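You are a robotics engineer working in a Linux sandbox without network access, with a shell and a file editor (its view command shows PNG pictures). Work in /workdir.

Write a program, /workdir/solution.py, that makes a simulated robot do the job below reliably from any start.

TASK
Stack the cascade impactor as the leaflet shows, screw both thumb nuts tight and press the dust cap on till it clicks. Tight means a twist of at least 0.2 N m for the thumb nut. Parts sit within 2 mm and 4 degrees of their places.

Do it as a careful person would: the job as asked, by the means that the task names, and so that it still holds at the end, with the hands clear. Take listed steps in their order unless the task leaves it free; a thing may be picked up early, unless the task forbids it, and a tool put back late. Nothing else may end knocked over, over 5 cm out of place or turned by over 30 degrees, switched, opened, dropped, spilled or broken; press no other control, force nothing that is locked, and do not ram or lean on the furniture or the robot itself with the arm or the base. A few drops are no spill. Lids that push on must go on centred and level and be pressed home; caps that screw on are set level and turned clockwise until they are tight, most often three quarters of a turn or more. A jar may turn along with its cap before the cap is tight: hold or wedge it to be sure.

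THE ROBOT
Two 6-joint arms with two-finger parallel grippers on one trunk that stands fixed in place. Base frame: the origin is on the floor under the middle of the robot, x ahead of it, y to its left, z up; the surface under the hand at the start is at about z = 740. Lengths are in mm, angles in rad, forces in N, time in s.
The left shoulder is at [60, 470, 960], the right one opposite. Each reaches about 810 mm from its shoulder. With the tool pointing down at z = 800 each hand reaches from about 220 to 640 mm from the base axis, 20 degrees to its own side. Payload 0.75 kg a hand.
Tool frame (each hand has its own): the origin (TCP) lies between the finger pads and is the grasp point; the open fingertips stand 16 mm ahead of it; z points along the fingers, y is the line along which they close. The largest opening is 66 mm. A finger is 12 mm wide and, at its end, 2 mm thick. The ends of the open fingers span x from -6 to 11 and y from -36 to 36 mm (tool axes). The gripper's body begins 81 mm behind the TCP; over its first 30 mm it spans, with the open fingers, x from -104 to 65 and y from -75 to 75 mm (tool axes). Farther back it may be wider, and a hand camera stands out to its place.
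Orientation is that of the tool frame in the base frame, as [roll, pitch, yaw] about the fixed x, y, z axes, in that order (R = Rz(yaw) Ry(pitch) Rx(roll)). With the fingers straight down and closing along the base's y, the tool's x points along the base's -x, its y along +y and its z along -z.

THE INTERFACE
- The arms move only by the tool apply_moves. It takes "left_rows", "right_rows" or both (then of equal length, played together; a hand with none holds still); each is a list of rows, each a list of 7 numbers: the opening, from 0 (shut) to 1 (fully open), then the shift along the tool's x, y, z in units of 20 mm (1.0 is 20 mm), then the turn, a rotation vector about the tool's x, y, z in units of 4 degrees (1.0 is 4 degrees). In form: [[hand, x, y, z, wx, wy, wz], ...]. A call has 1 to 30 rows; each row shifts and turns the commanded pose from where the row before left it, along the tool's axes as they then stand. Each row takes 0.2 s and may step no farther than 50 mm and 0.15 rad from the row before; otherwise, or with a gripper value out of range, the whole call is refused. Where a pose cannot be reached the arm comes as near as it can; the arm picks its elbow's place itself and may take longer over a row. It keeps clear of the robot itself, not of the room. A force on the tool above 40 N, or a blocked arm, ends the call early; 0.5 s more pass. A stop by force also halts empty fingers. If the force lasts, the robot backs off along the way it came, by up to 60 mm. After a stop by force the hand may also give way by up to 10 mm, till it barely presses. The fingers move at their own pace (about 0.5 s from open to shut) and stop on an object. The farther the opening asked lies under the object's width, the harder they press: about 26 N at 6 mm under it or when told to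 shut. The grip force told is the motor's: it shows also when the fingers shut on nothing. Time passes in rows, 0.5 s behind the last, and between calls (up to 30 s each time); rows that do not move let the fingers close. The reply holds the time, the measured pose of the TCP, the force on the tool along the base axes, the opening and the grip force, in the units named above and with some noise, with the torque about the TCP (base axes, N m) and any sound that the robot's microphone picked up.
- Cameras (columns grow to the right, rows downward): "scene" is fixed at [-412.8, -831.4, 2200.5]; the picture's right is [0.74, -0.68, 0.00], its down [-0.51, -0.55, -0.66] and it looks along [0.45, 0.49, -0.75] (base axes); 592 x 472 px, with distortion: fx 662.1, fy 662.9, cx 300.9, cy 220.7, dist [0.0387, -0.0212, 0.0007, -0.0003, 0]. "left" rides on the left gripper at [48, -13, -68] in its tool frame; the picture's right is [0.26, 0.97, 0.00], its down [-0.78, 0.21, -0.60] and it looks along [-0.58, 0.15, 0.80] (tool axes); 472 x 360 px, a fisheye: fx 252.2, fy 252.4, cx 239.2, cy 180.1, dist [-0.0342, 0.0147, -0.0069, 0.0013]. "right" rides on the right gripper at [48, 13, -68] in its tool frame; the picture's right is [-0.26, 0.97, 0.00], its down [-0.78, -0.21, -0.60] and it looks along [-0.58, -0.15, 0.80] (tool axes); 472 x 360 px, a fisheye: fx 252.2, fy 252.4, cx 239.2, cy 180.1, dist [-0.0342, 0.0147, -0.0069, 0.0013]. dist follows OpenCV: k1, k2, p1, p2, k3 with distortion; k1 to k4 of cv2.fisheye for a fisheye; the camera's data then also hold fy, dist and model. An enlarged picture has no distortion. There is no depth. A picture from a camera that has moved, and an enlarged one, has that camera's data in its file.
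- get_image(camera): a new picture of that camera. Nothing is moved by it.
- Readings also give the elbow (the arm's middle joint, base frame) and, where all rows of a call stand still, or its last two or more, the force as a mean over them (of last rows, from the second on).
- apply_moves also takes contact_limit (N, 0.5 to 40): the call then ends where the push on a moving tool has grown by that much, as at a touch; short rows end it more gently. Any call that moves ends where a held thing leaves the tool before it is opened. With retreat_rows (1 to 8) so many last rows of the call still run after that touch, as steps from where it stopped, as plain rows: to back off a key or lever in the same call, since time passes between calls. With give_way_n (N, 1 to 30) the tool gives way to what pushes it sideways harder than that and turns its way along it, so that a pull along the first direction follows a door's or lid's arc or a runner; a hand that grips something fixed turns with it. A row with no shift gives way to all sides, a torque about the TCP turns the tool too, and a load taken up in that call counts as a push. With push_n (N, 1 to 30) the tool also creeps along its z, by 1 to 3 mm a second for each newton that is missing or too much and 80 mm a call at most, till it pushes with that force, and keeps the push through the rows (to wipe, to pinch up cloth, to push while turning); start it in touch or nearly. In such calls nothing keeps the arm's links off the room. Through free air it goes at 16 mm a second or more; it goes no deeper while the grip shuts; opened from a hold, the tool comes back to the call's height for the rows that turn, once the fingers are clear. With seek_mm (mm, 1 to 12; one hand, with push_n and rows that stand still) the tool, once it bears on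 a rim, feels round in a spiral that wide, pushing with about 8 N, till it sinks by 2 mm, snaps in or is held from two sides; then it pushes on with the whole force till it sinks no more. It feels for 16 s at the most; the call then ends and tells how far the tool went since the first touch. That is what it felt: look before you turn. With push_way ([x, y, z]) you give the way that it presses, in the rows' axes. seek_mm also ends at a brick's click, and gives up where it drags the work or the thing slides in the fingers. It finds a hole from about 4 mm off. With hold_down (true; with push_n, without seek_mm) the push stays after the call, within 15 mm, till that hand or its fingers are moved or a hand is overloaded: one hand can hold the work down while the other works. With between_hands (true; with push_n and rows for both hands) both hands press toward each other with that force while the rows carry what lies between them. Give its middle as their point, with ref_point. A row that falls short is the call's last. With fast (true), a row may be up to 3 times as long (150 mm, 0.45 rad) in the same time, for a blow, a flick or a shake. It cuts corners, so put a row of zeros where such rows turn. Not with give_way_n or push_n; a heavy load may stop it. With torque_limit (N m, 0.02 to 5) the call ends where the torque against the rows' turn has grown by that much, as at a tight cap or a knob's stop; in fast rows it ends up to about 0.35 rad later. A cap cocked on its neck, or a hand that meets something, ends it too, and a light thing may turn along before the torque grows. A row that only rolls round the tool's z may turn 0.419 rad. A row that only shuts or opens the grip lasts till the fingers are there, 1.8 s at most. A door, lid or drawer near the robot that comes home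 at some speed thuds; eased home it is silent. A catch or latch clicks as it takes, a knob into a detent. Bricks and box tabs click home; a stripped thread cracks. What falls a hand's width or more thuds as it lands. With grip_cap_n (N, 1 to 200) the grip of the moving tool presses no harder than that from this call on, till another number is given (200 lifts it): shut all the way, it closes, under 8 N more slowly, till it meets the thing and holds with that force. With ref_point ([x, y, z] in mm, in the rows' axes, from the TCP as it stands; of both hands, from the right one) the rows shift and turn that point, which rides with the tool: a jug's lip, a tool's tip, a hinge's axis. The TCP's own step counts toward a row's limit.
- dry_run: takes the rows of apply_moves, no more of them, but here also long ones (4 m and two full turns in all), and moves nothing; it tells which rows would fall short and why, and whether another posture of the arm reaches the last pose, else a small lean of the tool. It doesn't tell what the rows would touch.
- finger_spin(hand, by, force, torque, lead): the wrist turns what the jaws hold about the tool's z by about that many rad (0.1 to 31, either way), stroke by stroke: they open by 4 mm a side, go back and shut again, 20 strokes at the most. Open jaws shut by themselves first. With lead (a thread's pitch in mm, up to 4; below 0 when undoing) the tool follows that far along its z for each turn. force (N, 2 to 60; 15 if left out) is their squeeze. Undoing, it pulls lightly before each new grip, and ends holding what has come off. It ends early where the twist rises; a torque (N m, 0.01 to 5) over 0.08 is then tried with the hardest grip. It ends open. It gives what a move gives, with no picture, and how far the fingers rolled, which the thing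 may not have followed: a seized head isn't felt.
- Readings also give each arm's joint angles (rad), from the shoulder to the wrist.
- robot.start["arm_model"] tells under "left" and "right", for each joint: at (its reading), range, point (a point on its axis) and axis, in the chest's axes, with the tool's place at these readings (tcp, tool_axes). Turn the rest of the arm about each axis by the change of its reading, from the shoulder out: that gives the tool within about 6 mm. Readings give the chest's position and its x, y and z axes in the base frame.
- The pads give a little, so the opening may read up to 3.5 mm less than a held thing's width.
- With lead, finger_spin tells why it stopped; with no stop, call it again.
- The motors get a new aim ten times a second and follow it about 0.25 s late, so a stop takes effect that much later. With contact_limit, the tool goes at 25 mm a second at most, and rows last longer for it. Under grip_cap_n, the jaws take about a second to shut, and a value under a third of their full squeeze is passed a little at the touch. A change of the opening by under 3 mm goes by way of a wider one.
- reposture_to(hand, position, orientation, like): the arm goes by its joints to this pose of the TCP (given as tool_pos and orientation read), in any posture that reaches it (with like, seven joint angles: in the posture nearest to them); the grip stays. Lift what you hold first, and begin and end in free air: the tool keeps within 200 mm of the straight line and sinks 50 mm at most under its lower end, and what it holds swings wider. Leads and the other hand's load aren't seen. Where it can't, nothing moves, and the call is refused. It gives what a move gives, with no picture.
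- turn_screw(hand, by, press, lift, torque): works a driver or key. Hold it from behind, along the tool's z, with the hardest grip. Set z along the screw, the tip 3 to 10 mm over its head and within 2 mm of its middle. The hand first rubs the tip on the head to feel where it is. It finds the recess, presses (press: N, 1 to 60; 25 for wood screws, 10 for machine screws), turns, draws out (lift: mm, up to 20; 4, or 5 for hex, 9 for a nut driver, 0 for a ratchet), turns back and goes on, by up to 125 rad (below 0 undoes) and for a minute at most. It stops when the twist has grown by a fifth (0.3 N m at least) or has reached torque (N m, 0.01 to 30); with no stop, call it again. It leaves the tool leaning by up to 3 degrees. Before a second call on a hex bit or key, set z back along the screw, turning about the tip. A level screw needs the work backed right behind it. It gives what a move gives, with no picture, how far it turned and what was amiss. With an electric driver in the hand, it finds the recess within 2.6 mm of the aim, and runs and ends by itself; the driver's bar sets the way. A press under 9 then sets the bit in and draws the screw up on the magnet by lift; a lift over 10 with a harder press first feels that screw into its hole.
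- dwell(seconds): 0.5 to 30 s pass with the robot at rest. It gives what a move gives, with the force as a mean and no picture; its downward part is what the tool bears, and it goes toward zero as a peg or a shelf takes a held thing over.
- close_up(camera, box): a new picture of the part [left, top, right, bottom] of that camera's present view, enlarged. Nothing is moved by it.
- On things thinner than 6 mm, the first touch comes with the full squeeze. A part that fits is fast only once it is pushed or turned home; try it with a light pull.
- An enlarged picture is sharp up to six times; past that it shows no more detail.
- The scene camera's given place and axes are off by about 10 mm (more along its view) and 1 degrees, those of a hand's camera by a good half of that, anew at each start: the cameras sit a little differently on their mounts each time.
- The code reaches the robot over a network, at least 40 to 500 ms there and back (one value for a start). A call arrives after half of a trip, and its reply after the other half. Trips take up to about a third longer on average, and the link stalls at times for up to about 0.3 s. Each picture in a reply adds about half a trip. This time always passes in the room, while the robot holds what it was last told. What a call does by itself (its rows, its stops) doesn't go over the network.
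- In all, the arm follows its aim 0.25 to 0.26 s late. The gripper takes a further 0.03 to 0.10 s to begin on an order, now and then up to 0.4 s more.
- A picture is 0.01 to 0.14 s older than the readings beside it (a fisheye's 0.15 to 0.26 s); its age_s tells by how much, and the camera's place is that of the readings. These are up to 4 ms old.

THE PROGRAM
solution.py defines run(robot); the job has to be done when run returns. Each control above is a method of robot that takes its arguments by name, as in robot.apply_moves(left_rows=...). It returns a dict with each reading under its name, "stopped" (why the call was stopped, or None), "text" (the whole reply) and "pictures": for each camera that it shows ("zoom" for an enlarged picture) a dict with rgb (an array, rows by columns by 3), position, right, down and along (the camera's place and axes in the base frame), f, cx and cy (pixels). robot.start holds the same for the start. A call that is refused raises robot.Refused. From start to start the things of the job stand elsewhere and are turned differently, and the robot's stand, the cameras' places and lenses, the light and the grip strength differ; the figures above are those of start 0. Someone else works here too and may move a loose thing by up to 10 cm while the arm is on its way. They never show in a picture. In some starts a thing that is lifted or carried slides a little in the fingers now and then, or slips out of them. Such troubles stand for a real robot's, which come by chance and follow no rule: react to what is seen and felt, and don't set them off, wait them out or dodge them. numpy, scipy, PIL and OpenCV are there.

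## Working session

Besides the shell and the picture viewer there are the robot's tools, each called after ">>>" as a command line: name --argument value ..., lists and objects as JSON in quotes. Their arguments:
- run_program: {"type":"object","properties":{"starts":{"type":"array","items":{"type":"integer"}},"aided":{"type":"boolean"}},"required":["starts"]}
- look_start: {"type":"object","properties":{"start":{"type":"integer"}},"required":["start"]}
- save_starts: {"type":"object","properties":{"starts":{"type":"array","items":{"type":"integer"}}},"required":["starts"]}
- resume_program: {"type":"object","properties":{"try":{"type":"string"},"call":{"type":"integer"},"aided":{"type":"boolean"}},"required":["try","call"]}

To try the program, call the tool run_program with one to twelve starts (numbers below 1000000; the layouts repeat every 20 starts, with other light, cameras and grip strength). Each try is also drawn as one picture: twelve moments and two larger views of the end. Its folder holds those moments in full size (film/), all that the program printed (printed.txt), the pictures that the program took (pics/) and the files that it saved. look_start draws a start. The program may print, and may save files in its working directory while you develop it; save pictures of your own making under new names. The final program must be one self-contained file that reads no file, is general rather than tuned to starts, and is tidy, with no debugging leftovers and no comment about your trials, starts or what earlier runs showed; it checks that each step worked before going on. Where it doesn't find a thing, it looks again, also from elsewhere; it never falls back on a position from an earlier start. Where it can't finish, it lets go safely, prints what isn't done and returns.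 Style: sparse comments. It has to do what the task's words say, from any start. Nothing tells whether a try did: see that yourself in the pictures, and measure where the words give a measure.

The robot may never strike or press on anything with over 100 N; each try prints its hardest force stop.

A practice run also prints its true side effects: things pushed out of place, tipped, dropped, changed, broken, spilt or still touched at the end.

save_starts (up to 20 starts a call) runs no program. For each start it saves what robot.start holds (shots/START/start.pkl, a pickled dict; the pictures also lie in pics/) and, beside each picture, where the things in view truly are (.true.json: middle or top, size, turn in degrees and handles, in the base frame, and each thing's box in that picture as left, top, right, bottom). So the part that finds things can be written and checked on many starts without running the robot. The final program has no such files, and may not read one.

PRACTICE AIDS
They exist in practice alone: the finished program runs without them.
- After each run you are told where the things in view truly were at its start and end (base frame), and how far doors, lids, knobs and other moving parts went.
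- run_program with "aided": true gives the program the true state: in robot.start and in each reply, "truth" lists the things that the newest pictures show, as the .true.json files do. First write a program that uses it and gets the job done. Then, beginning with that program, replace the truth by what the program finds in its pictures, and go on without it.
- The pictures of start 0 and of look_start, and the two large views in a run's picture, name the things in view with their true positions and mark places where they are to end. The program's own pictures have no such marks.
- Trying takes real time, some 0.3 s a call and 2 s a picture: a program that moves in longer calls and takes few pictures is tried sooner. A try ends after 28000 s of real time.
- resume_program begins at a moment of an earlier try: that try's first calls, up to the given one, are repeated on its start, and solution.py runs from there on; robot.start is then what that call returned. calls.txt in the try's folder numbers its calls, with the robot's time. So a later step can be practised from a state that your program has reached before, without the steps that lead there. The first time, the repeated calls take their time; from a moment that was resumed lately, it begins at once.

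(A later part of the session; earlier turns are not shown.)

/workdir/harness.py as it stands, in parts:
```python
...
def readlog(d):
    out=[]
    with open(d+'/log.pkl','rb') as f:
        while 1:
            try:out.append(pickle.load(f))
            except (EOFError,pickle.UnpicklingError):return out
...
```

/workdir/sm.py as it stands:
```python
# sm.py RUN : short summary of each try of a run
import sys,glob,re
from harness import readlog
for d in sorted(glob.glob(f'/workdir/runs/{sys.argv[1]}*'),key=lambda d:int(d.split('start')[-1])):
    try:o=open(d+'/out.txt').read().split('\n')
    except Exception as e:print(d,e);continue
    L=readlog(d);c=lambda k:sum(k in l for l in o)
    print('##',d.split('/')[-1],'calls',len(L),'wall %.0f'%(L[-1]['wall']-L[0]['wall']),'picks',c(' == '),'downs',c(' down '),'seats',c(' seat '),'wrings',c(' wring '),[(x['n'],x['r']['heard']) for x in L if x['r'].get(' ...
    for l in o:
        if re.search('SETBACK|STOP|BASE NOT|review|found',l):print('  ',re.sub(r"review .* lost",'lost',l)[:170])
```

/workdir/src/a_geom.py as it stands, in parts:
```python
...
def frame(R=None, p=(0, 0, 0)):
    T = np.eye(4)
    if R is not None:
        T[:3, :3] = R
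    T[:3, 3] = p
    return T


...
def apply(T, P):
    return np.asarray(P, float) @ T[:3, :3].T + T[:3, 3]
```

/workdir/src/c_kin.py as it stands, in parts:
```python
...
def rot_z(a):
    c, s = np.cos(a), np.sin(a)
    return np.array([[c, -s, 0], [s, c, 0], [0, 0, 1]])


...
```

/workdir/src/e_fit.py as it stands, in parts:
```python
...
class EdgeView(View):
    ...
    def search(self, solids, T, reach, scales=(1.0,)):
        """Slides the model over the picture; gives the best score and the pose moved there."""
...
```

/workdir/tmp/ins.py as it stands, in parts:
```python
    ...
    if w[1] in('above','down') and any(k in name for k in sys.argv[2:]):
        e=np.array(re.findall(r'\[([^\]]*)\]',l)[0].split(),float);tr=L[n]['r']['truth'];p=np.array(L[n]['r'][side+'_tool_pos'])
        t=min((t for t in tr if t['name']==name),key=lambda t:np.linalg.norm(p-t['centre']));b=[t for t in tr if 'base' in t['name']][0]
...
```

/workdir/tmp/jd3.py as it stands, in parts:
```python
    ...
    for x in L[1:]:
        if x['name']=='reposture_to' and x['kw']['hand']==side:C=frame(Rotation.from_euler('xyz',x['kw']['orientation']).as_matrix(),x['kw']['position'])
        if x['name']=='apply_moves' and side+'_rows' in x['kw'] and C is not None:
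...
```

```bash
cd /workdir && df -h . | tail -1; du -sh runs; nproc; free -g | head -2; grep -v ' look \| load \| turned ' runs/021_start1/out.txt | head -120 | cut -c1-170
```

```text
/dev/vda        252G  4.8G   77G   6% /
3.2G	runs
2
               total        used        free      shared  buff/cache   available
Mem:               3           0           3           0           0           3
28 == filter holder right [0.7 0.  0.1] [ 10.  -10.  -30.    0.    0.2]
34 at grip [ 0.2 -0.4  0.5 -2.6  1.3  1.5]
43 == filter holder right [6.1 0.6 4.1] [90.  78.8 57.   0.   1.8]
51 at grip [-0.9  0.2  0.1  2.9  0.3 -0.9]
60 above [-0.1  0.4  7.2  2.7  0.4  1.5] [-0.2  0.  -1.2]
61 down [ 0.  -0.1  2.7  8.2 -1.2  4.3] [-4.4 -4.2  4.8]
63 seat [-0.1  0.6 -0.6] [-0.2  1.9]
65 == collection plate left [5.  0.5 3.9] [-130.   258.8   57.     0.     1.6]
73 at grip [-0.  -0.5  0.9 -5.   0.5 -2.3]
84 above [ 0.1 -0.2  6.6 -1.6 -2.  -2.2] [ 1.2  0.4 -1.9]
85 down [-0.3 -0.1  0.1 -2.1  0.9 -2.3] [-2.7  2.6  0.5]
87 seat [0.2 0.8 0.2] [0.3 0.4]
88 == blue stage left [1.3 0.3 0.3] [10.  30.  25.   0.   1.7]
93 at grip [ 0.1 -0.9 -0.1 -0.4 -0.7 -2.8]
102 == blue stage left [5.1 0.9 3.6] [-120.   259.    52.     0.     1.4]
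109 at grip [-0.7 -0.  -0.2 -1.  -0.9 -2.2]
117 above [ 0.2 -0.5  6.4 -2.4 -3.6 -0.9] [ 3.4 -3.3 -1.1]
118 down [ 0.2  0.2  0.2 -3.3  2.3  4. ] [-2.3  2.5  0.6]
120 seat [-0.3 -0.1 -0. ] [-0.2 -0.4]
121 == collection plate left [6.1 0.4 3.9] [-160.   259.3   57.     0.     7.6]
127 at grip [-0.8  0.3 -0.  -0.4  3.2 -0.6]
135 above [ 0.2  0.5  6.6  1.2 -2.8 -1.4] [ 0.  -0.6 -0.9]
136 down [-0.  -0.5  1.  -2.1 -6.  -0.4] [-0.6 -0.4 -0.8]
138 seat [-0.5  1.  -0.6] [-0.1 -1.3]
140 == green stage right [5.7 1.  4.1] [80.  79.4 52.   0.   0.6]
147 at grip [ 0.2 -0.2 -0.2  1.2  0.6  0.5]
159 above [-0.2  0.2  6.9  0.5 -1.8  2.2] [ 0.9 -0.2 -1. ]
160 down [ 0.4 -0.5  0.2  1.8  1.5  0.8] [-1.2 -0.1  1. ]
162 seat [-0.2  0.2 -0.1] [-0.2  0.6]
163 == collection plate right [6.4 0.6 4.2] [110.   78.3  57.    0.    2.9]
169 at grip [ 0.1  0.   0.4  2.6 -0.1 -3. ]
177 above [0.3 0.4 7.8 1.2 0.6 1.6] [ 0.2  0.  -0.2]
178 down [ 0.2 -0.4  0.1  1.   4.7 -4.9] [ 1.2 -1.  -0.5]
180 seat [ 0.1 -0.2 -0.4] [-0.1 -0.4]
182 == yellow stage left [5.2 0.6 3.4] [-80.  258.4  57.    0.    0.4]
190 at grip [ 0.1  0.2 -0.3 -2.2 -2.9  3.6]
201 above [-0.3  0.1  5.8  4.7  5.1  1.6] [-2.9  1.4 -1.4]
202 down [ 1.6 -1.5  2.3 -4.3 -7.2 -2.4] [ 2.  -1.3 -1.4]
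204 seat [-1.4  1.4 -0.1] [0.2 0.5]
205 == collection plate left [8.  2.1 4.3] [-80.  258.5  47.    0.    5.8]
213 at grip [ 0.7 -0.4  0.9 -2.9 -0.1 -1.8]
222 above [ 0.5  0.1  6.6  3.6 -2.8 -0.6] [-2.9  2.9 -0.6]
223 down [-0.3 -1.6  1.1 -1.3 -4.4 -2.6] [-3.8  5.  -1. ]
225 seat [ 0.6  0.9 -1.1] [0.1 0.3]
227 == red stage right [5.2 0.7 3.4] [50.  78.4 57.   0.   0.4]
235 at grip [-1.4  1.4 -0.6  0.8  1.9  3.7]
244 above [-0.4 -0.2  6.5 -0.8  0.1 -1.1] [-0.5 -0.7 -0.7]
245 down [-0.6  0.1  0.1  2.2 -1.5 -2.8] [-0.4 -0.8  0.9]
247 seat [ 0.4 -0.3  0.1] [-0.5 -0.2]
249 == inlet cone left [5.  0.6 3.5] [-90.  259.6  57.    0.    0.3]
255 at grip [-0.  -0.8 -0.3 -2.8  4.2 -0.2]
266 above [-0.  -0.4  7.5  0.7  0.1 -2.3] [-3.   2.3 -0.6]
267 down [ 0.4 -0.4  0.4 -3.9  4.8  3.8] [ 0.4 -0.2  1.6]
269 seat [ 0.6  0.9 -0.1] [-0.4 -1.2]
271 == yoke bar right [14.3  3.4  0.5] [94.5  0.  45.   0.  54.3]
277 at grip [-0.7  0.5 -0.3 -2.4  1.8 -0.7]
288 == yoke bar right [4.1 0.2 2.9] [  0.7 349.4  30.    0.    0.1]
296 at grip [ 1.7  1.7  2.7 11.2 -5.2 -2.2]
301 sight 0.59 0.41 [-0.5 -0.3 -0.   0.  -0.   0. ]
301 sight 0.64 0.13 [-0.1 -0.1 -0.   0.  -0.  -0.2]
307 above [ 0.1  0.1 33.3  4.  -3.6  3.2] [ 0.5  2.1 -0.9]
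308 down [ 0.  -1.4 21.  -5.8 -0.3 -4. ] [-1.  -1.6 -2.2]
309 above [ 0.4 -0.2 21.5 -2.5 -2.7 -1.8] [ 0.5  0.9 -1. ]
310 down [ 1.6  0.  12.1  6.  -8.7 -3.6] [1.4 1.7 0.8]
313 seat [ 1.5 -0.8  0.2] [ 0.1 -1.2]
314 == thumb nut right [2.4 0.3 1. ] [-50.  349.1  15.    0.    1.9]
319 at grip [ 0.2  0.1 -0.2 -0.1 -2.6  0.4]
324 sight 0.56 0.54 [-0.3 -0.1  0.  -0.  -0.  -0.4]
331 above [ 0.3  0.5 13.7  3.3 -8.4 -0.3] [ 0.  -0.4 -1.1]
332 down [ 0.2 -0.3  6.6  3.5 -8.4 -2.8] [-3.  -3.9 -1.7]
334 seat [-0.2 -0.   7.2] [-0.8 -0.6]
335 screw right [   0.  -247.5 -397.5]
337 nut [0.2 0.1 5.3] [ 0.3  0.1 -1.7]
345 nut [-0.1 -0.1  6.7] [ 0.4  0.2 -0.3]
353 nut [-0.1 -0.1  7. ] [0.8 0.2 0. ]
358 nut [-0.3 -0.   6. ] [ 0.6 -0.1 -1. ]
366 nut [-0.2 -0.2  5.9] [ 1.2 -0.  -1.1]
374 nut [-0.3  0.2  5.2] [ 1.3  0.4 -1.8]
382 nut [-0.6 -0.4  5.1] [ 1.8  0.3 -1.9]
390 nut [-0.7 -0.7  4.7] [ 1.7  0.7 -2.3]
398 nut [-0.7 -0.8  4.5] [ 2.2  0.6 -2.5]
406 nut [-0.8 -0.8  3.8] [ 2.5  0.7 -3.2]
414 nut [-0.8 -0.9  3.5] [ 2.4  0.6 -3.5]
422 nut [-0.8 -1.   3.1] [ 2.8  0.8 -3.9]
430 nut [-1.  -1.   2.9] [ 2.8  0.6 -4.1]
438 nut [-0.9 -1.2  2.4] [ 2.8  0.7 -4.6]
442 SETBACK thumb nut the fingers missed the thumb nut
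474 review [('dust cap', 3), ('base', 8), ('thumb nut', 0), ('thumb nut', 2)] lost ['thumb nut']
474 found [('thumb nut', False, array([ 302.9, -222.9,   -0. ]))]
474 screw right [   0.  -247.5 -397.5]
476 nut [ 0.6  0.8 -0.2] [ 0.7  0.5 -7.2]
489 nut [-0.1  1.4  0.8] [ 0.1  1.1 -6.2]
500 nut [-0.1  1.2  0.4] [ 0.1  0.2 -6.6]
531 wring [ 1.  3. -1. 24. 28. 26. 24. 22. 33. 38. 36. 35. 35. 31. 31. 33. 31. 28. 19. 24. 23. 19. 12. 15. 16.  7.  7. 10. 16.]
533 == thumb nut right [2.6 0.4 1.2] [-70.  340.9  30.    0.    3.2]
541 at grip [ 0.3 -0.3 -0.2 -9.1  0.4 -2. ]
546 BASE NOT SEEN
546 sight 0.79 0.39 [-0.7 -0.2 -0.   0.  -0.   0.8]
550 above [-0.  -0.1 13.5  0.6 -3.1  0.5] [ 0.9  3.3 -0.5]
551 down [-0.  -0.3  9.1 -1.1 -9.8  1.7] [-2.2 -1.4  5.4]
554 sight 0.77 0.41 [-0.7 -0.1 -0.  -0.  -0.   0.5]
560 above [-0.1 -0.5 12.8 -2.2  1.7 -1.5] [-0.9 -3.3 -2.5]
561 down [ 0.9  1.2  9.3  4.6 -9.2  5.5] [0.5 0.9 4.1]
564 sight 0.79 0.4 [-0.5 -0.1 -0.  -0.  -0.   0.5]
566 above [ 0.2  0.3 13.6 -0.9  0.2  2.2] [-1.2 -1.7 -2.2]
567 down [ 0.1  1.1  9.1  0.3 -9.2  7.6] [-2.1 -2.2  4.9]
570 sight 0.75 0.42 [-0.6 -0.1 -0.  -0.  -0.   0.5]
572 above [ 0.3  0.  12.5  0.5  1.1 -0.7] [-0.9 -1.5 -1.8]
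573 down [  0.2   0.6   9.1   1.8 -10.4   8.2] [-0.1  0.3  4.8]
576 SETBACK thumb nut the thumb nut does not go on
615 review [('dust cap', 4), ('base', 7), ('thumb nut', 5)] lost []
615 found []
615 == thumb nut right [1.8 0.  1. ] [ 50.  399.1   0.    0.    0.1]
624 at grip [-0.7 -0.4 -1.7 -1.9  1.1 -1.5]
629 sight 0.82 0.75 [-0.1  0.8  0.  -0.   0.  -1.7]
631 above [ 0.3  0.1 12.2 -3.6  0.7  3.1] [ 2.1  1.2 -0.6]
632 down [-0.1 -0.2  7.8  0.7 -2.1  3.6] [-1.9 -2.9  1.9]
634 seat [ 0.4 -0.5  7.6] [0.6 2.2]
635 screw right [   0. -240. -390.]
637 nut [0.1 1.6 7.3] [-0.   0.3  0.3]
```

```bash
cd /workdir && export OMP_NUM_THREADS=1 && python sm.py 021 | cut -c1-150 | head -70; grep -n 'sight' runs/021_start{0,2,4,6}/out.txt | cut -c1-110 | head -50
```

```text
## 021_start0 calls 1460 wall 3442 picks 20 downs 37 seats 14 wrings 8 [(1454, 'snap')]
   115 SETBACK collection plate left arm stopped: stopped in row 10 (left hand): the held thing left the tool; the commanded pose is now the measured 
   147 lost []
   147 found []
   396 SETBACK yoke bar the yoke bar does not go on
   434 lost []
   434 found []
   486 BASE NOT SEEN
   530 SETBACK thumb nut the thumb nut does not go on
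   569 lost []
   569 found []
   640 SETBACK thumb nut the fingers missed the thumb nut
   673 lost ['thumb nut']
   673 found [('thumb nut', False, array([434. , -78.3,   0.8]))]
   1002 SETBACK thumb nut the thumb nut does not go on
   1041 lost []
   1041 found []
## 021_start1 calls 817 wall 1750 picks 18 downs 19 seats 14 wrings 2 [(809, 'snap')]
   442 SETBACK thumb nut the fingers missed the thumb nut
   474 lost ['thumb nut']
   474 found [('thumb nut', False, array([ 302.9, -222.9,   -0. ]))]
   546 BASE NOT SEEN
   576 SETBACK thumb nut the thumb nut does not go on
   615 lost []
   615 found []
## 021_start2 calls 690 wall 1092 picks 22 downs 10 seats 10 wrings 0 []
   158 SETBACK green stage the green stage is not where it was
   190 lost ['green stage']
   190 found [('green stage', True, array([317.5, 103.1,   0. ]))]
   375 BASE NOT SEEN
   375 SETBACK yoke bar the base is not where it was
   413 lost []
   413 found []
   426 BASE NOT SEEN
   426 SETBACK yoke bar the base is not where it was
   465 lost []
   465 found []
   475 BASE NOT SEEN
   475 SETBACK yoke bar the base is not where it was
   514 lost []
   514 found []
   527 BASE NOT SEEN
   527 SETBACK yoke bar the base is not where it was
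   566 lost []
   566 found []
   579 BASE NOT SEEN
   579 SETBACK yoke bar the base is not where it was
   618 lost []
   618 found []
   628 BASE NOT SEEN
   628 SETBACK yoke bar the base is not where it was
   667 lost []
   667 found []
   679 BASE NOT SEEN
   679 SETBACK yoke bar the base is not where it was
## 021_start3 calls 735 wall 1284 picks 21 downs 11 seats 11 wrings 0 []
   205 SETBACK yellow stage the yellow stage has slid too far in the fingers
   244 lost []
   244 found []
   271 SETBACK collection plate the collection plate is not between the fingers
   303 lost ['collection plate']
   303 found [('collection plate', True, array([323.9,  55.5,   0. ]))]
   384 BASE NOT SEEN
   393 BASE NOT SEEN
   410 BASE NOT SEEN
   410 SETBACK yoke bar the base is not where it was
   449 lost ['dust cap']
   449 found [('dust cap', True, array([ 500.9, -315. ,   -0. ]))]
   463 BASE NOT SEEN
   463 SETBACK yoke bar the base is not where it was
runs/021_start0/out.txt:192:342 sight 0.7 0.63 [ 0.1 -0.  -0.   0.  -0.  -0. ]
runs/021_start0/out.txt:193:342 sight 0.35 0.13 [-1.9  0.4 -0.  -0.  -0.  -4.1]
runs/021_start0/out.txt:200:355 sight 0.72 0.56 [ 0.   0.1 -0.   0.  -0.  -0. ]
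runs/021_start0/out.txt:201:355 sight 0.76 0.17 [-0.4 -0.7  0.   0.   0.  -0.8]
runs/021_start0/out.txt:208:371 sight 0.79 0.54 [ 0. -0. -0.  0. -0. -0.]
runs/021_start0/out.txt:209:371 sight 0.62 0.2 [-0.1 -0.4  0.   0.   0.  -0.1]
runs/021_start0/out.txt:216:379 sight 0.75 0.56 [-0.   0.1 -0.   0.  -0.  -0. ]
runs/021_start0/out.txt:217:379 sight 0.72 0.19 [-0.   0.1  0.   0.   0.  -0.1]
runs/021_start0/out.txt:238:446 sight 0.65 0.84 [ 0.8 -0.1  0.   0.  -0.  -0. ]
runs/021_start0/out.txt:239:446 sight 0.36 0.38 [ 0.7 -0.4  0.   0.   0.   1.2]
runs/021_start0/out.txt:246:456 sight 0.65 0.84 [ 0.1 -0.2 -0.   0.   0.  -0. ]
runs/021_start0/out.txt:247:456 sight 0.51 0.36 [-0.4 -1.  -0.   0.1 -0.  -0.8]
runs/021_start0/out.txt:254:468 sight 0.62 0.85 [ 0.2  0.1  0.   0.  -0.   0. ]
runs/021_start0/out.txt:255:468 sight 0.36 0.34 [ 0.8 -0.7  0.   0.   0.   1.7]
runs/021_start0/out.txt:272:500 sight 0.75 0.36 [-0.1 -0.1  0.   0.   0.  -0.2]
runs/021_start0/out.txt:277:507 sight 0.7 0.4 [-0.3 -0.2 -0.   0.  -0.  -0.8]
runs/021_start0/out.txt:282:513 sight 0.71 0.4 [-0.5 -0.3 -0.   0.  -0.  -1. ]
runs/021_start0/out.txt:287:523 sight 0.73 0.39 [-0.2 -0.1  0.  -0.  -0.  -0.4]
runs/021_start0/out.txt:306:583 sight 0.73 0.37 [-0.3 -0.1 -0.   0.  -0.  -0.6]
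runs/021_start0/out.txt:471:964 sight 0.58 0.33 [ 0.   1.5  0.  -0.   0.  -0.4]
runs/021_start0/out.txt:476:970 sight 0.59 0.31 [-0.1  0.2  0.  -0.  -0.   0.2]
runs/021_start0/out.txt:481:981 sight 0.64 0.3 [-0.5  0.5  0.  -0.  -0.   0.9]
runs/021_start0/out.txt:486:992 sight 0.6 0.3 [-0.5  1.1  0.  -0.  -0.   0.9]
runs/021_start0/out.txt:505:1054 sight 0.74 0.72 [-0.4  0.2 -0.  -0.  -0.2  0.8]
runs/021_start0/out.txt:627:1428 sight 0.64 0.47 [ 0.1  0.4 -0.  -0.  -0.   0. ]
runs/021_start4/out.txt:208:406 sight 0.64 0.65 [-0.1 -0.  -0.  -0.  -0.   0. ]
runs/021_start4/out.txt:209:406 sight 0.54 0.3 [-0.2  1.4  0.  -0.  -0.   0.3]
runs/021_start4/out.txt:225:431 sight 0.67 0.7 [ 0.2  0.5  0.  -0.1 -0.   0.5]
runs/021_start4/out.txt:332:638 sight 0.62 0.32 [-0.6  0.6  0.  -0.  -0.   1.2]
runs/021_start4/out.txt:475:911 sight 0.61 0.45 [ 1.2  0.5 -0.  -0.   0.   0. ]
runs/021_start6/out.txt:178:344 sight 0.54 0.73 [-0.6  0.4 -0.  -0.  -0.  -0. ]
runs/021_start6/out.txt:179:344 sight 0.56 0.26 [-0.9  0.  -0.   0.  -0.  -0.4]
runs/021_start6/out.txt:210:423 sight 0.51 0.34 [ 0.3 -0.8  0.   0.  -0.  -1.5]
runs/021_start6/out.txt:382:789 sight 0.71 0.33 [-0.  -0.   0.   0.   0.   0.1]
runs/021_start6/out.txt:387:796 sight 0.62 0.32 [-0.4 -0.2  0.   0.  -0.   0.8]
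runs/021_start6/out.txt:392:804 sight 0.6 0.33 [-0.3 -0.   0.   0.  -0.   0.3]
runs/021_start6/out.txt:397:815 sight 0.66 0.32 [-0.3 -0.1  0.   0.  -0.   0.6]
runs/021_start6/out.txt:416:876 sight 0.76 0.68 [-0.1 -0.1  0.  -0.  -0.   0.3]
runs/021_start6/out.txt:511:1084 sight 0.63 0.49 [-0.1 -1.7  0.   0.  -0.   0. ]
```

```bash
cd /workdir && export OMP_NUM_THREADS=1 && python show.py 021_start1 301 324 546 629 -s 1.5 -c 2
```

```text
(no output)
```

View /workdir/tmp/a.png

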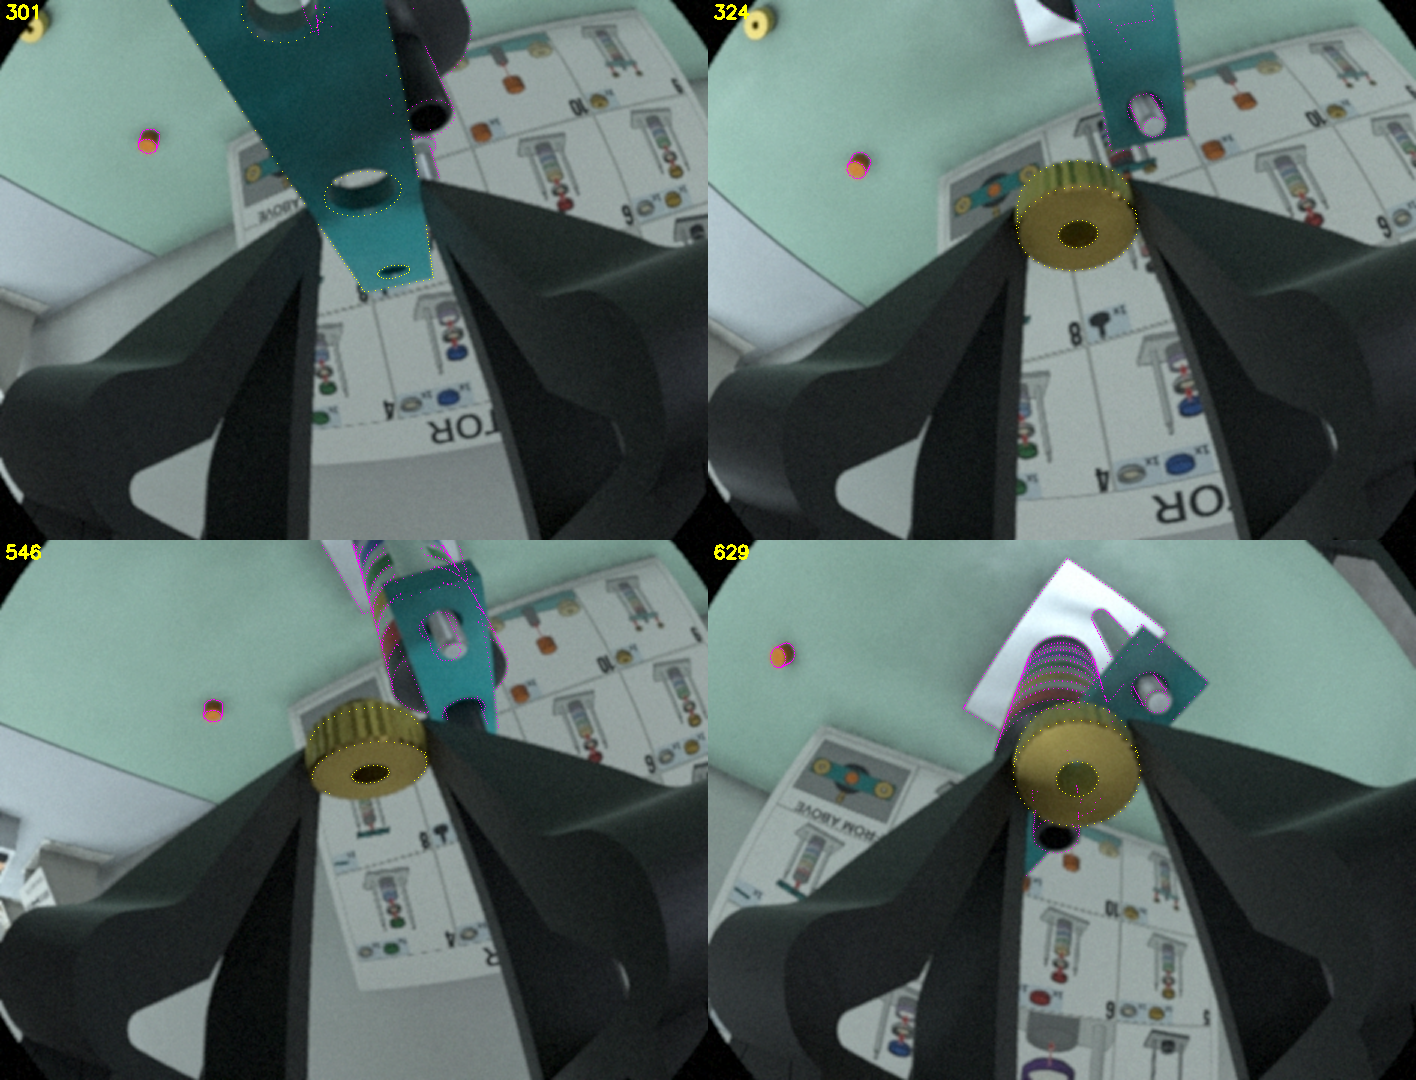

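```bash
cd /workdir && export OMP_NUM_THREADS=1 && cat > tmp/fin.py <<'E'
# true offsets of stacked parts from the base axis at given steps (aided runs)
import sys,glob,re;sys.path[:0]=['/workdir/src','/workdir']
from harness import *
from l_fit import *
np.set_printoptions(precision=1,suppress=True,linewidth=250)
def offs(tr):
    b=[t for t in tr if 'base' in t['name']][0];B=frame(rot_z(np.radians(b['yaw'])),(*b['centre'][:2],739.3))
    o=sorted((apply(inv(B),t['centre']) for t in tr if t is not b and t['name']!='leaflet'),key=lambda o:o[2])
    return ' '.join(f'({p[0]:.1f},{p[1]:.1f})' for p in o if p[2]>30)
for d in sorted(glob.glob('runs/'+sys.argv[1]+'*')):
    L=readlog(d);print(d)
    for k in sys.argv[2:]:
        for f in glob.glob(d+f'/state_{k}_*'):
            n=int(re.search(r'_(\d+)\.pkl',f).group(1));print('  ',k,offs(L[n]['r']['truth']))
E
python tmp/fin.py 021 10 11 14; python - <<'E'
from harness import *
L=readlog('runs/021_start1')
for t in L[-1]['r']['truth']:print(t)
E
cat runs/021_start1/printed.txt | tail -20
```

```text
runs/021_start0
   10 (0.0,-0.0) (-1.0,0.0) (-1.0,0.0) (-1.0,1.0) (-2.0,1.1) (-2.0,1.1) (-2.0,1.1) (-1.9,2.1) (-0.9,2.0) (-0.9,2.0)
   11 (0.0,-0.0) (-1.0,0.0) (-1.0,0.0) (-1.0,1.0) (-1.0,1.0) (-1.0,1.0) (-0.9,2.0) (-0.9,2.0) (-1.0,1.0) (0.0,1.0) (0.0,-0.0)
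   14 (-1.0,0.1) (-0.0,0.0) (-0.0,0.0) (0.1,1.0) (0.1,1.0) (0.1,1.0) (0.1,1.0) (-1.0,0.1) (-1.0,0.1) (-1.1,-0.9) (-0.0,0.0) (47.2,-0.9) (-48.3,0.0) (-1.1,-0.9)
runs/021_start1
   10 (0.0,0.0) (0.0,0.0) (0.2,-1.0) (0.2,-1.0) (1.2,-0.8) (1.4,-1.7) (0.2,-1.0) (0.2,-1.0) (-0.8,-1.2) (-0.8,-1.2)
   11 (0.0,0.0) (0.0,0.0) (0.2,-1.0) (0.2,-1.0) (1.2,-0.8) (1.4,-1.7) (0.4,-2.0) (0.2,-1.0) (0.2,-1.0) (0.2,-1.0) (0.0,0.0)
   14 (0.0,0.0) (0.0,0.0) (0.2,-1.0) (0.2,-1.0) (0.2,-1.0) (0.3,-2.0) (0.3,-2.0) (0.3,-2.0) (0.2,-1.0) (0.2,-1.0) (0.0,0.0) (47.7,-0.5) (-47.7,0.5) (0.2,-1.0)
runs/021_start2
   10 (0.4,0.9) (0.4,0.9) (0.4,0.9) (1.3,0.5) (1.3,0.5) (1.8,1.4) (2.7,0.9) (2.7,0.9) (3.1,1.8) (4.0,1.4)
runs/021_start3
   10 (5.2,73.4) (0.0,0.0) (0.9,1.1)
runs/021_start4
   10 (0.0,0.0) (0.0,1.0) (1.0,1.0) (1.0,1.0) (2.0,1.0) (1.0,1.0) (1.0,1.0) (1.0,-0.0) (1.0,-0.0) (1.0,-0.0)
   11 (0.0,0.0) (0.0,1.0) (1.0,1.0) (1.0,1.0) (2.0,1.0) (1.0,1.0) (1.0,1.0) (1.0,-0.0) (1.0,-0.0) (0.0,0.0) (-0.0,-1.0)
   14 (1.1,0.9) (1.1,0.9) (1.1,1.9) (1.1,1.9) (2.1,1.9) (1.2,2.9) (1.1,1.9) (1.1,1.9) (1.1,1.9) (0.1,1.0) (0.1,1.0) (-47.0,0.5) (48.1,0.5) (0.1,1.0)
runs/021_start6
   10 (0.0,0.0) (0.0,0.0) (0.0,0.0) (0.2,-1.0) (-1.0,-0.2) (0.0,0.0) (0.2,-1.0) (0.2,-1.0) (1.2,-0.8) (1.2,-0.8)
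   11 (0.0,0.0) (0.0,0.0) (0.0,0.0) (0.2,-1.0) (-1.0,-0.2) (0.0,0.0) (0.2,-1.0) (0.2,-1.0) (1.2,-0.8) (1.2,-0.8) (0.0,0.0)
   14 (0.0,0.0) (-0.5,0.9) (-0.5,0.9) (-0.9,1.8) (-0.9,1.8) (-0.9,1.8) (-0.9,1.8) (-0.5,0.9) (-0.5,0.9) (0.0,0.0) (-0.9,-0.5) (47.4,-0.5) (-48.3,0.1) (0.0,0.0)
{'name': 'impactor base', 'centre': [397.0, -100.0, 834.0], 'size': [140.0, 90.0, 189.0], 'yaw': -9.0, 'tilt': 0, 'foot_top_z': [740.0, 929.0]}
{'name': 'filter holder', 'centre': [397.0, -100.0, 783.0], 'size': [50.0, 50.0, 16.0], 'yaw': -17.0, 'tilt': 0, 'foot_top_z': [775.0, 791.0]}
{'name': 'collection plate', 'centre': [397.0, -102.0, 843.0], 'size': [50.0, 50.0, 16.0], 'yaw': 60.0, 'tilt': 0, 'foot_top_z': [835.0, 851.0]}
{'name': 'jet stage', 'centre': [397.0, -101.0, 806.0], 'size': [50.0, 50.0, 19.0], 'yaw': -140.0, 'tilt': 0, 'foot_top_z': [797.0, 816.0]}
{'name': 'collection plate', 'centre': [397.0, -100.0, 794.0], 'size': [50.0, 50.0, 16.0], 'yaw': 98.0, 'tilt': 0, 'foot_top_z': [786.0, 802.0]}
{'name': 'jet stage', 'centre': [397.0, -101.0, 831.0], 'size': [50.0, 50.0, 19.0], 'yaw': 18.0, 'tilt': 0, 'foot_top_z': [821.0, 840.0]}
{'name': 'collection plate', 'centre': [397.0, -101.0, 819.0], 'size': [50.0, 50.0, 16.0], 'yaw': 155.0, 'tilt': 0, 'foot_top_z': [811.0, 827.0]}
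{'name': 'jet stage', 'centre': [397.0, -102.0, 856.0], 'size': [50.0, 50.0, 19.0], 'yaw': -78.0, 'tilt': 0, 'foot_top_z': [846.0, 865.0]}
{'name': 'collection plate', 'centre': [397.0, -102.0, 868.0], 'size': [50.0, 50.0, 16.0], 'yaw': 93.0, 'tilt': 0, 'foot_top_z': [860.0, 876.0]}
{'name': 'jet stage', 'centre': [397.0, -101.0, 881.0], 'size': [50.0, 50.0, 19.0], 'yaw': -88.0, 'tilt': 0, 'foot_top_z': [871.0, 890.0]}
{'name': 'inlet cone', 'centre': [397.0, -101.0, 913.0], 'size': [50.0, 50.0, 55.0], 'yaw': -104.0, 'tilt': 0, 'foot_top_z': [885.0, 940.0]}
{'name': 'yoke bar', 'centre': [397.0, -100.0, 913.0], 'size': [124.0, 26.0, 9.0], 'yaw': -10.0, 'tilt': 0, 'foot_top_z': [908.0, 917.0]}
{'name': 'thumb nut', 'centre': [444.0, -108.0, 925.0], 'size': [27.0, 27.0, 15.0], 'yaw': 175.0, 'tilt': 0, 'foot_top_z': [917.0, 932.0]}
{'name': 'thumb nut', 'centre': [350.0, -92.0, 925.0], 'size': [27.0, 27.0, 15.0], 'yaw': -13.0, 'tilt': 0, 'foot_top_z': [917.0, 932.0]}
{'name': 'dust cap', 'centre': [397.0, -101.0, 938.0], 'size': [20.0, 20.0, 15.0], 'yaw': -113.0, 'tilt': 0, 'foot_top_z': [930.0, 945.0]}
thumb nut: the fingers missed the thumb nut
thumb nut: the thumb nut does not go on
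The impactor is stacked, both nuts are tight and the cap is on.
```

```bash
cd /workdir && export OMP_NUM_THREADS=1 && ls runs | tail -12; python - <<'E'
from harness import *
import numpy as np,glob
for d in sorted(glob.glob('runs/02[23]*'))+['runs/021_start1']:
    L=readlog(d)
    for i,x in enumerate(L):
        if x['name']=='reposture_to':
            h=x['kw']['hand'];p=[y for y in L[:i] if h+'_tool_pos' in y['r']][-1]['r']
            print(d,i,np.round(x['kw']['position'],1),p[h+'_tool_pos'],x['r'][h+'_tool_pos'],round(x['r']['time_s']-p['time_s'],1),x['r']['text'][:100].replace('\n','|'))
E
python sm.py 021_start[46] | cut -c1-150; python show.py 021_start2 375 426 -s 1.5 -c 2
```

```text
017_start8
018_start8
019_start8
020_start8
021_start0
021_start1
021_start2
021_start3
021_start4
021_start6
022_start0
023_start0
runs/023_start0 3 [430.1 103.7 984.1] [428.8, 106.6, 975.5] [428.6, 105.6, 974.9] 1.1 time_s: 3045.6|left_tool_pos: [428.6, 105.6, 974.9]|left_orientation: [-3.093, -0.028, -3.088]|left_
runs/023_start0 65 [429.9 107.  981.6] [428.7, 108.2, 966.9] [428.4, 108.5, 967.0] 1.0 time_s: 3119.3|left_tool_pos: [428.4, 108.5, 967.0]|left_orientation: [-3.101, -0.038, -3.094]|left_
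runs/023_start0 78 [430.4 107.1 991.3] [429.4, 107.9, 977.0] [429.5, 107.8, 977.3] 1.1 time_s: 3143.2|left_tool_pos: [429.5, 107.8, 977.3]|left_orientation: [-3.082, -0.018, -3.084]|left_
runs/023_start0 90 [428.5 106.  981.9] [427.8, 107.2, 968.2] [428.2, 106.8, 968.4] 1.1 time_s: 3171.3|left_tool_pos: [428.2, 106.8, 968.4]|left_orientation: [-3.096, -0.031, -3.091]|left_
runs/023_start0 104 [430.4 105.2 977. ] [429.5, 106.1, 963.1] [429.9, 105.8, 963.1] 1.1 time_s: 3203.8|left_tool_pos: [429.9, 105.8, 963.1]|left_orientation: [-3.098, -0.033, -3.091]|left_
runs/023_start0 116 [429.  108.8 976.7] [427.3, 110.3, 963.0] [427.7, 109.4, 963.2] 1.1 time_s: 3231.9|left_tool_pos: [427.7, 109.4, 963.2]|left_orientation: [-3.094, 0.223, -3.074]|left_f
runs/023_start0 143 [427.2 109.8 971.9] [425.6, 111.6, 959.6] [426.6, 111.0, 960.4] 1.2 time_s: 3270.0|left_tool_pos: [426.6, 111.0, 960.4]|left_orientation: [-3.077, 0.477, -3.051]|left_f
runs/023_start0 167 [431.1 106.7 986.6] [430.0, 107.9, 972.9] [430.3, 107.7, 973.0] 1.0 time_s: 3304.0|left_tool_pos: [430.3, 107.7, 973.0]|left_orientation: [-3.089, -0.03, -3.091]|left_f
runs/023_start0 177 [ 432.   108.  1002.9] [430.9, 108.9, 988.7] [430.7, 108.7, 989.6] 1.1 time_s: 3330.7|left_tool_pos: [430.7, 108.7, 989.6]|left_orientation: [-3.07, -0.005, -3.091]|left_f
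runs/021_start1 1 [ 300.  420. 1010.] [339.2, 95.5, 970.6] [302.1, 419.3, 1005.8] 1.7 time_s: 1.7|left_tool_pos: [302.1, 419.3, 1005.8]|left_orientation: [-3.136, -0.211, 2.541]|left_ft_
runs/021_start1 2 [ 300. -420. 1010.] [349.2, -290.6, 1031.2] [301.5, -417.9, 1005.6] 1.4 time_s: 3.1|left_tool_pos: [301.2, 419.4, 1005.6]|left_orientation: [-3.135, -0.213, 2.539]|left_ft_
runs/021_start1 447 [ 300.  420. 1010.] [299.8, 419.3, 1012.1] [299.8, 419.7, 1009.9] 0.8 time_s: 946.7|left_tool_pos: [299.8, 419.7, 1009.9]|left_orientation: [3.14, -0.204, 2.541]|left_ft_
runs/021_start1 448 [ 300. -420. 1010.] [300.2, -418.7, 1012.3] [299.8, -419.4, 1009.8] 0.8 time_s: 947.5|left_tool_pos: [299.7, 419.8, 1009.5]|left_orientation: [-3.141, -0.206, 2.541]|left_f
runs/021_start1 588 [ 300.  420. 1010.] [300.1, 419.5, 1012.1] [299.8, 419.9, 1010.1] 0.8 time_s: 1195.0|left_tool_pos: [299.8, 419.9, 1010.1]|left_orientation: [-3.14, -0.203, 2.541]|left_f
runs/021_start1 589 [ 300. -420. 1010.] [302.0, -418.9, 1010.3] [300.9, -419.2, 1009.3] 0.8 time_s: 1195.8|left_tool_pos: [299.7, 419.9, 1009.8]|left_orientation: [-3.14, -0.203, 2.541]|left_f
## 021_start4 calls 930 wall 2078 picks 17 downs 19 seats 14 wrings 2 [(923, 'snap')]
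   225 BASE NOT SEEN
   276 SETBACK collection plate the collection plate does not go in
   316 lost []
   316 found []
   709 BASE NOT SEEN
   709 SETBACK thumb nut the base is not where it was
   742 lost ['thumb nut']
   742 found [('thumb nut', False, array([ 521.6, -273.3,   -0. ]))]
## 021_start6 calls 1111 wall 2227 picks 20 downs 19 seats 14 wrings 2 [(1106, 'snap')]
   73 SETBACK blue stage the blue stage is not where it was
   106 lost ['blue stage']
   106 found [('blue stage', True, array([688.3, 271.2,  -0. ]))]
   108 SETBACK blue stage the blue stage is not where it was
   140 lost ['blue stage']
   140 found [('blue stage', True, array([715.6, 365.7,  -0. ]))]
   372 BASE NOT SEEN
   372 SETBACK thumb nut the base is not where it was
   410 lost []
   410 found []
   685 BASE NOT SEEN
   695 BASE NOT SEEN
   695 SETBACK thumb nut the base is not where it was
   728 lost ['thumb nut']
   728 found [('thumb nut', False, array([339. , 101.5,   0.9]))]
   826 SETBACK thumb nut the thumb nut does not go on
   865 lost []
   865 found []
   1032 BASE NOT SEEN
   1032 SETBACK dust cap the base is not where it was
   1071 lost []
   1071 found []
```

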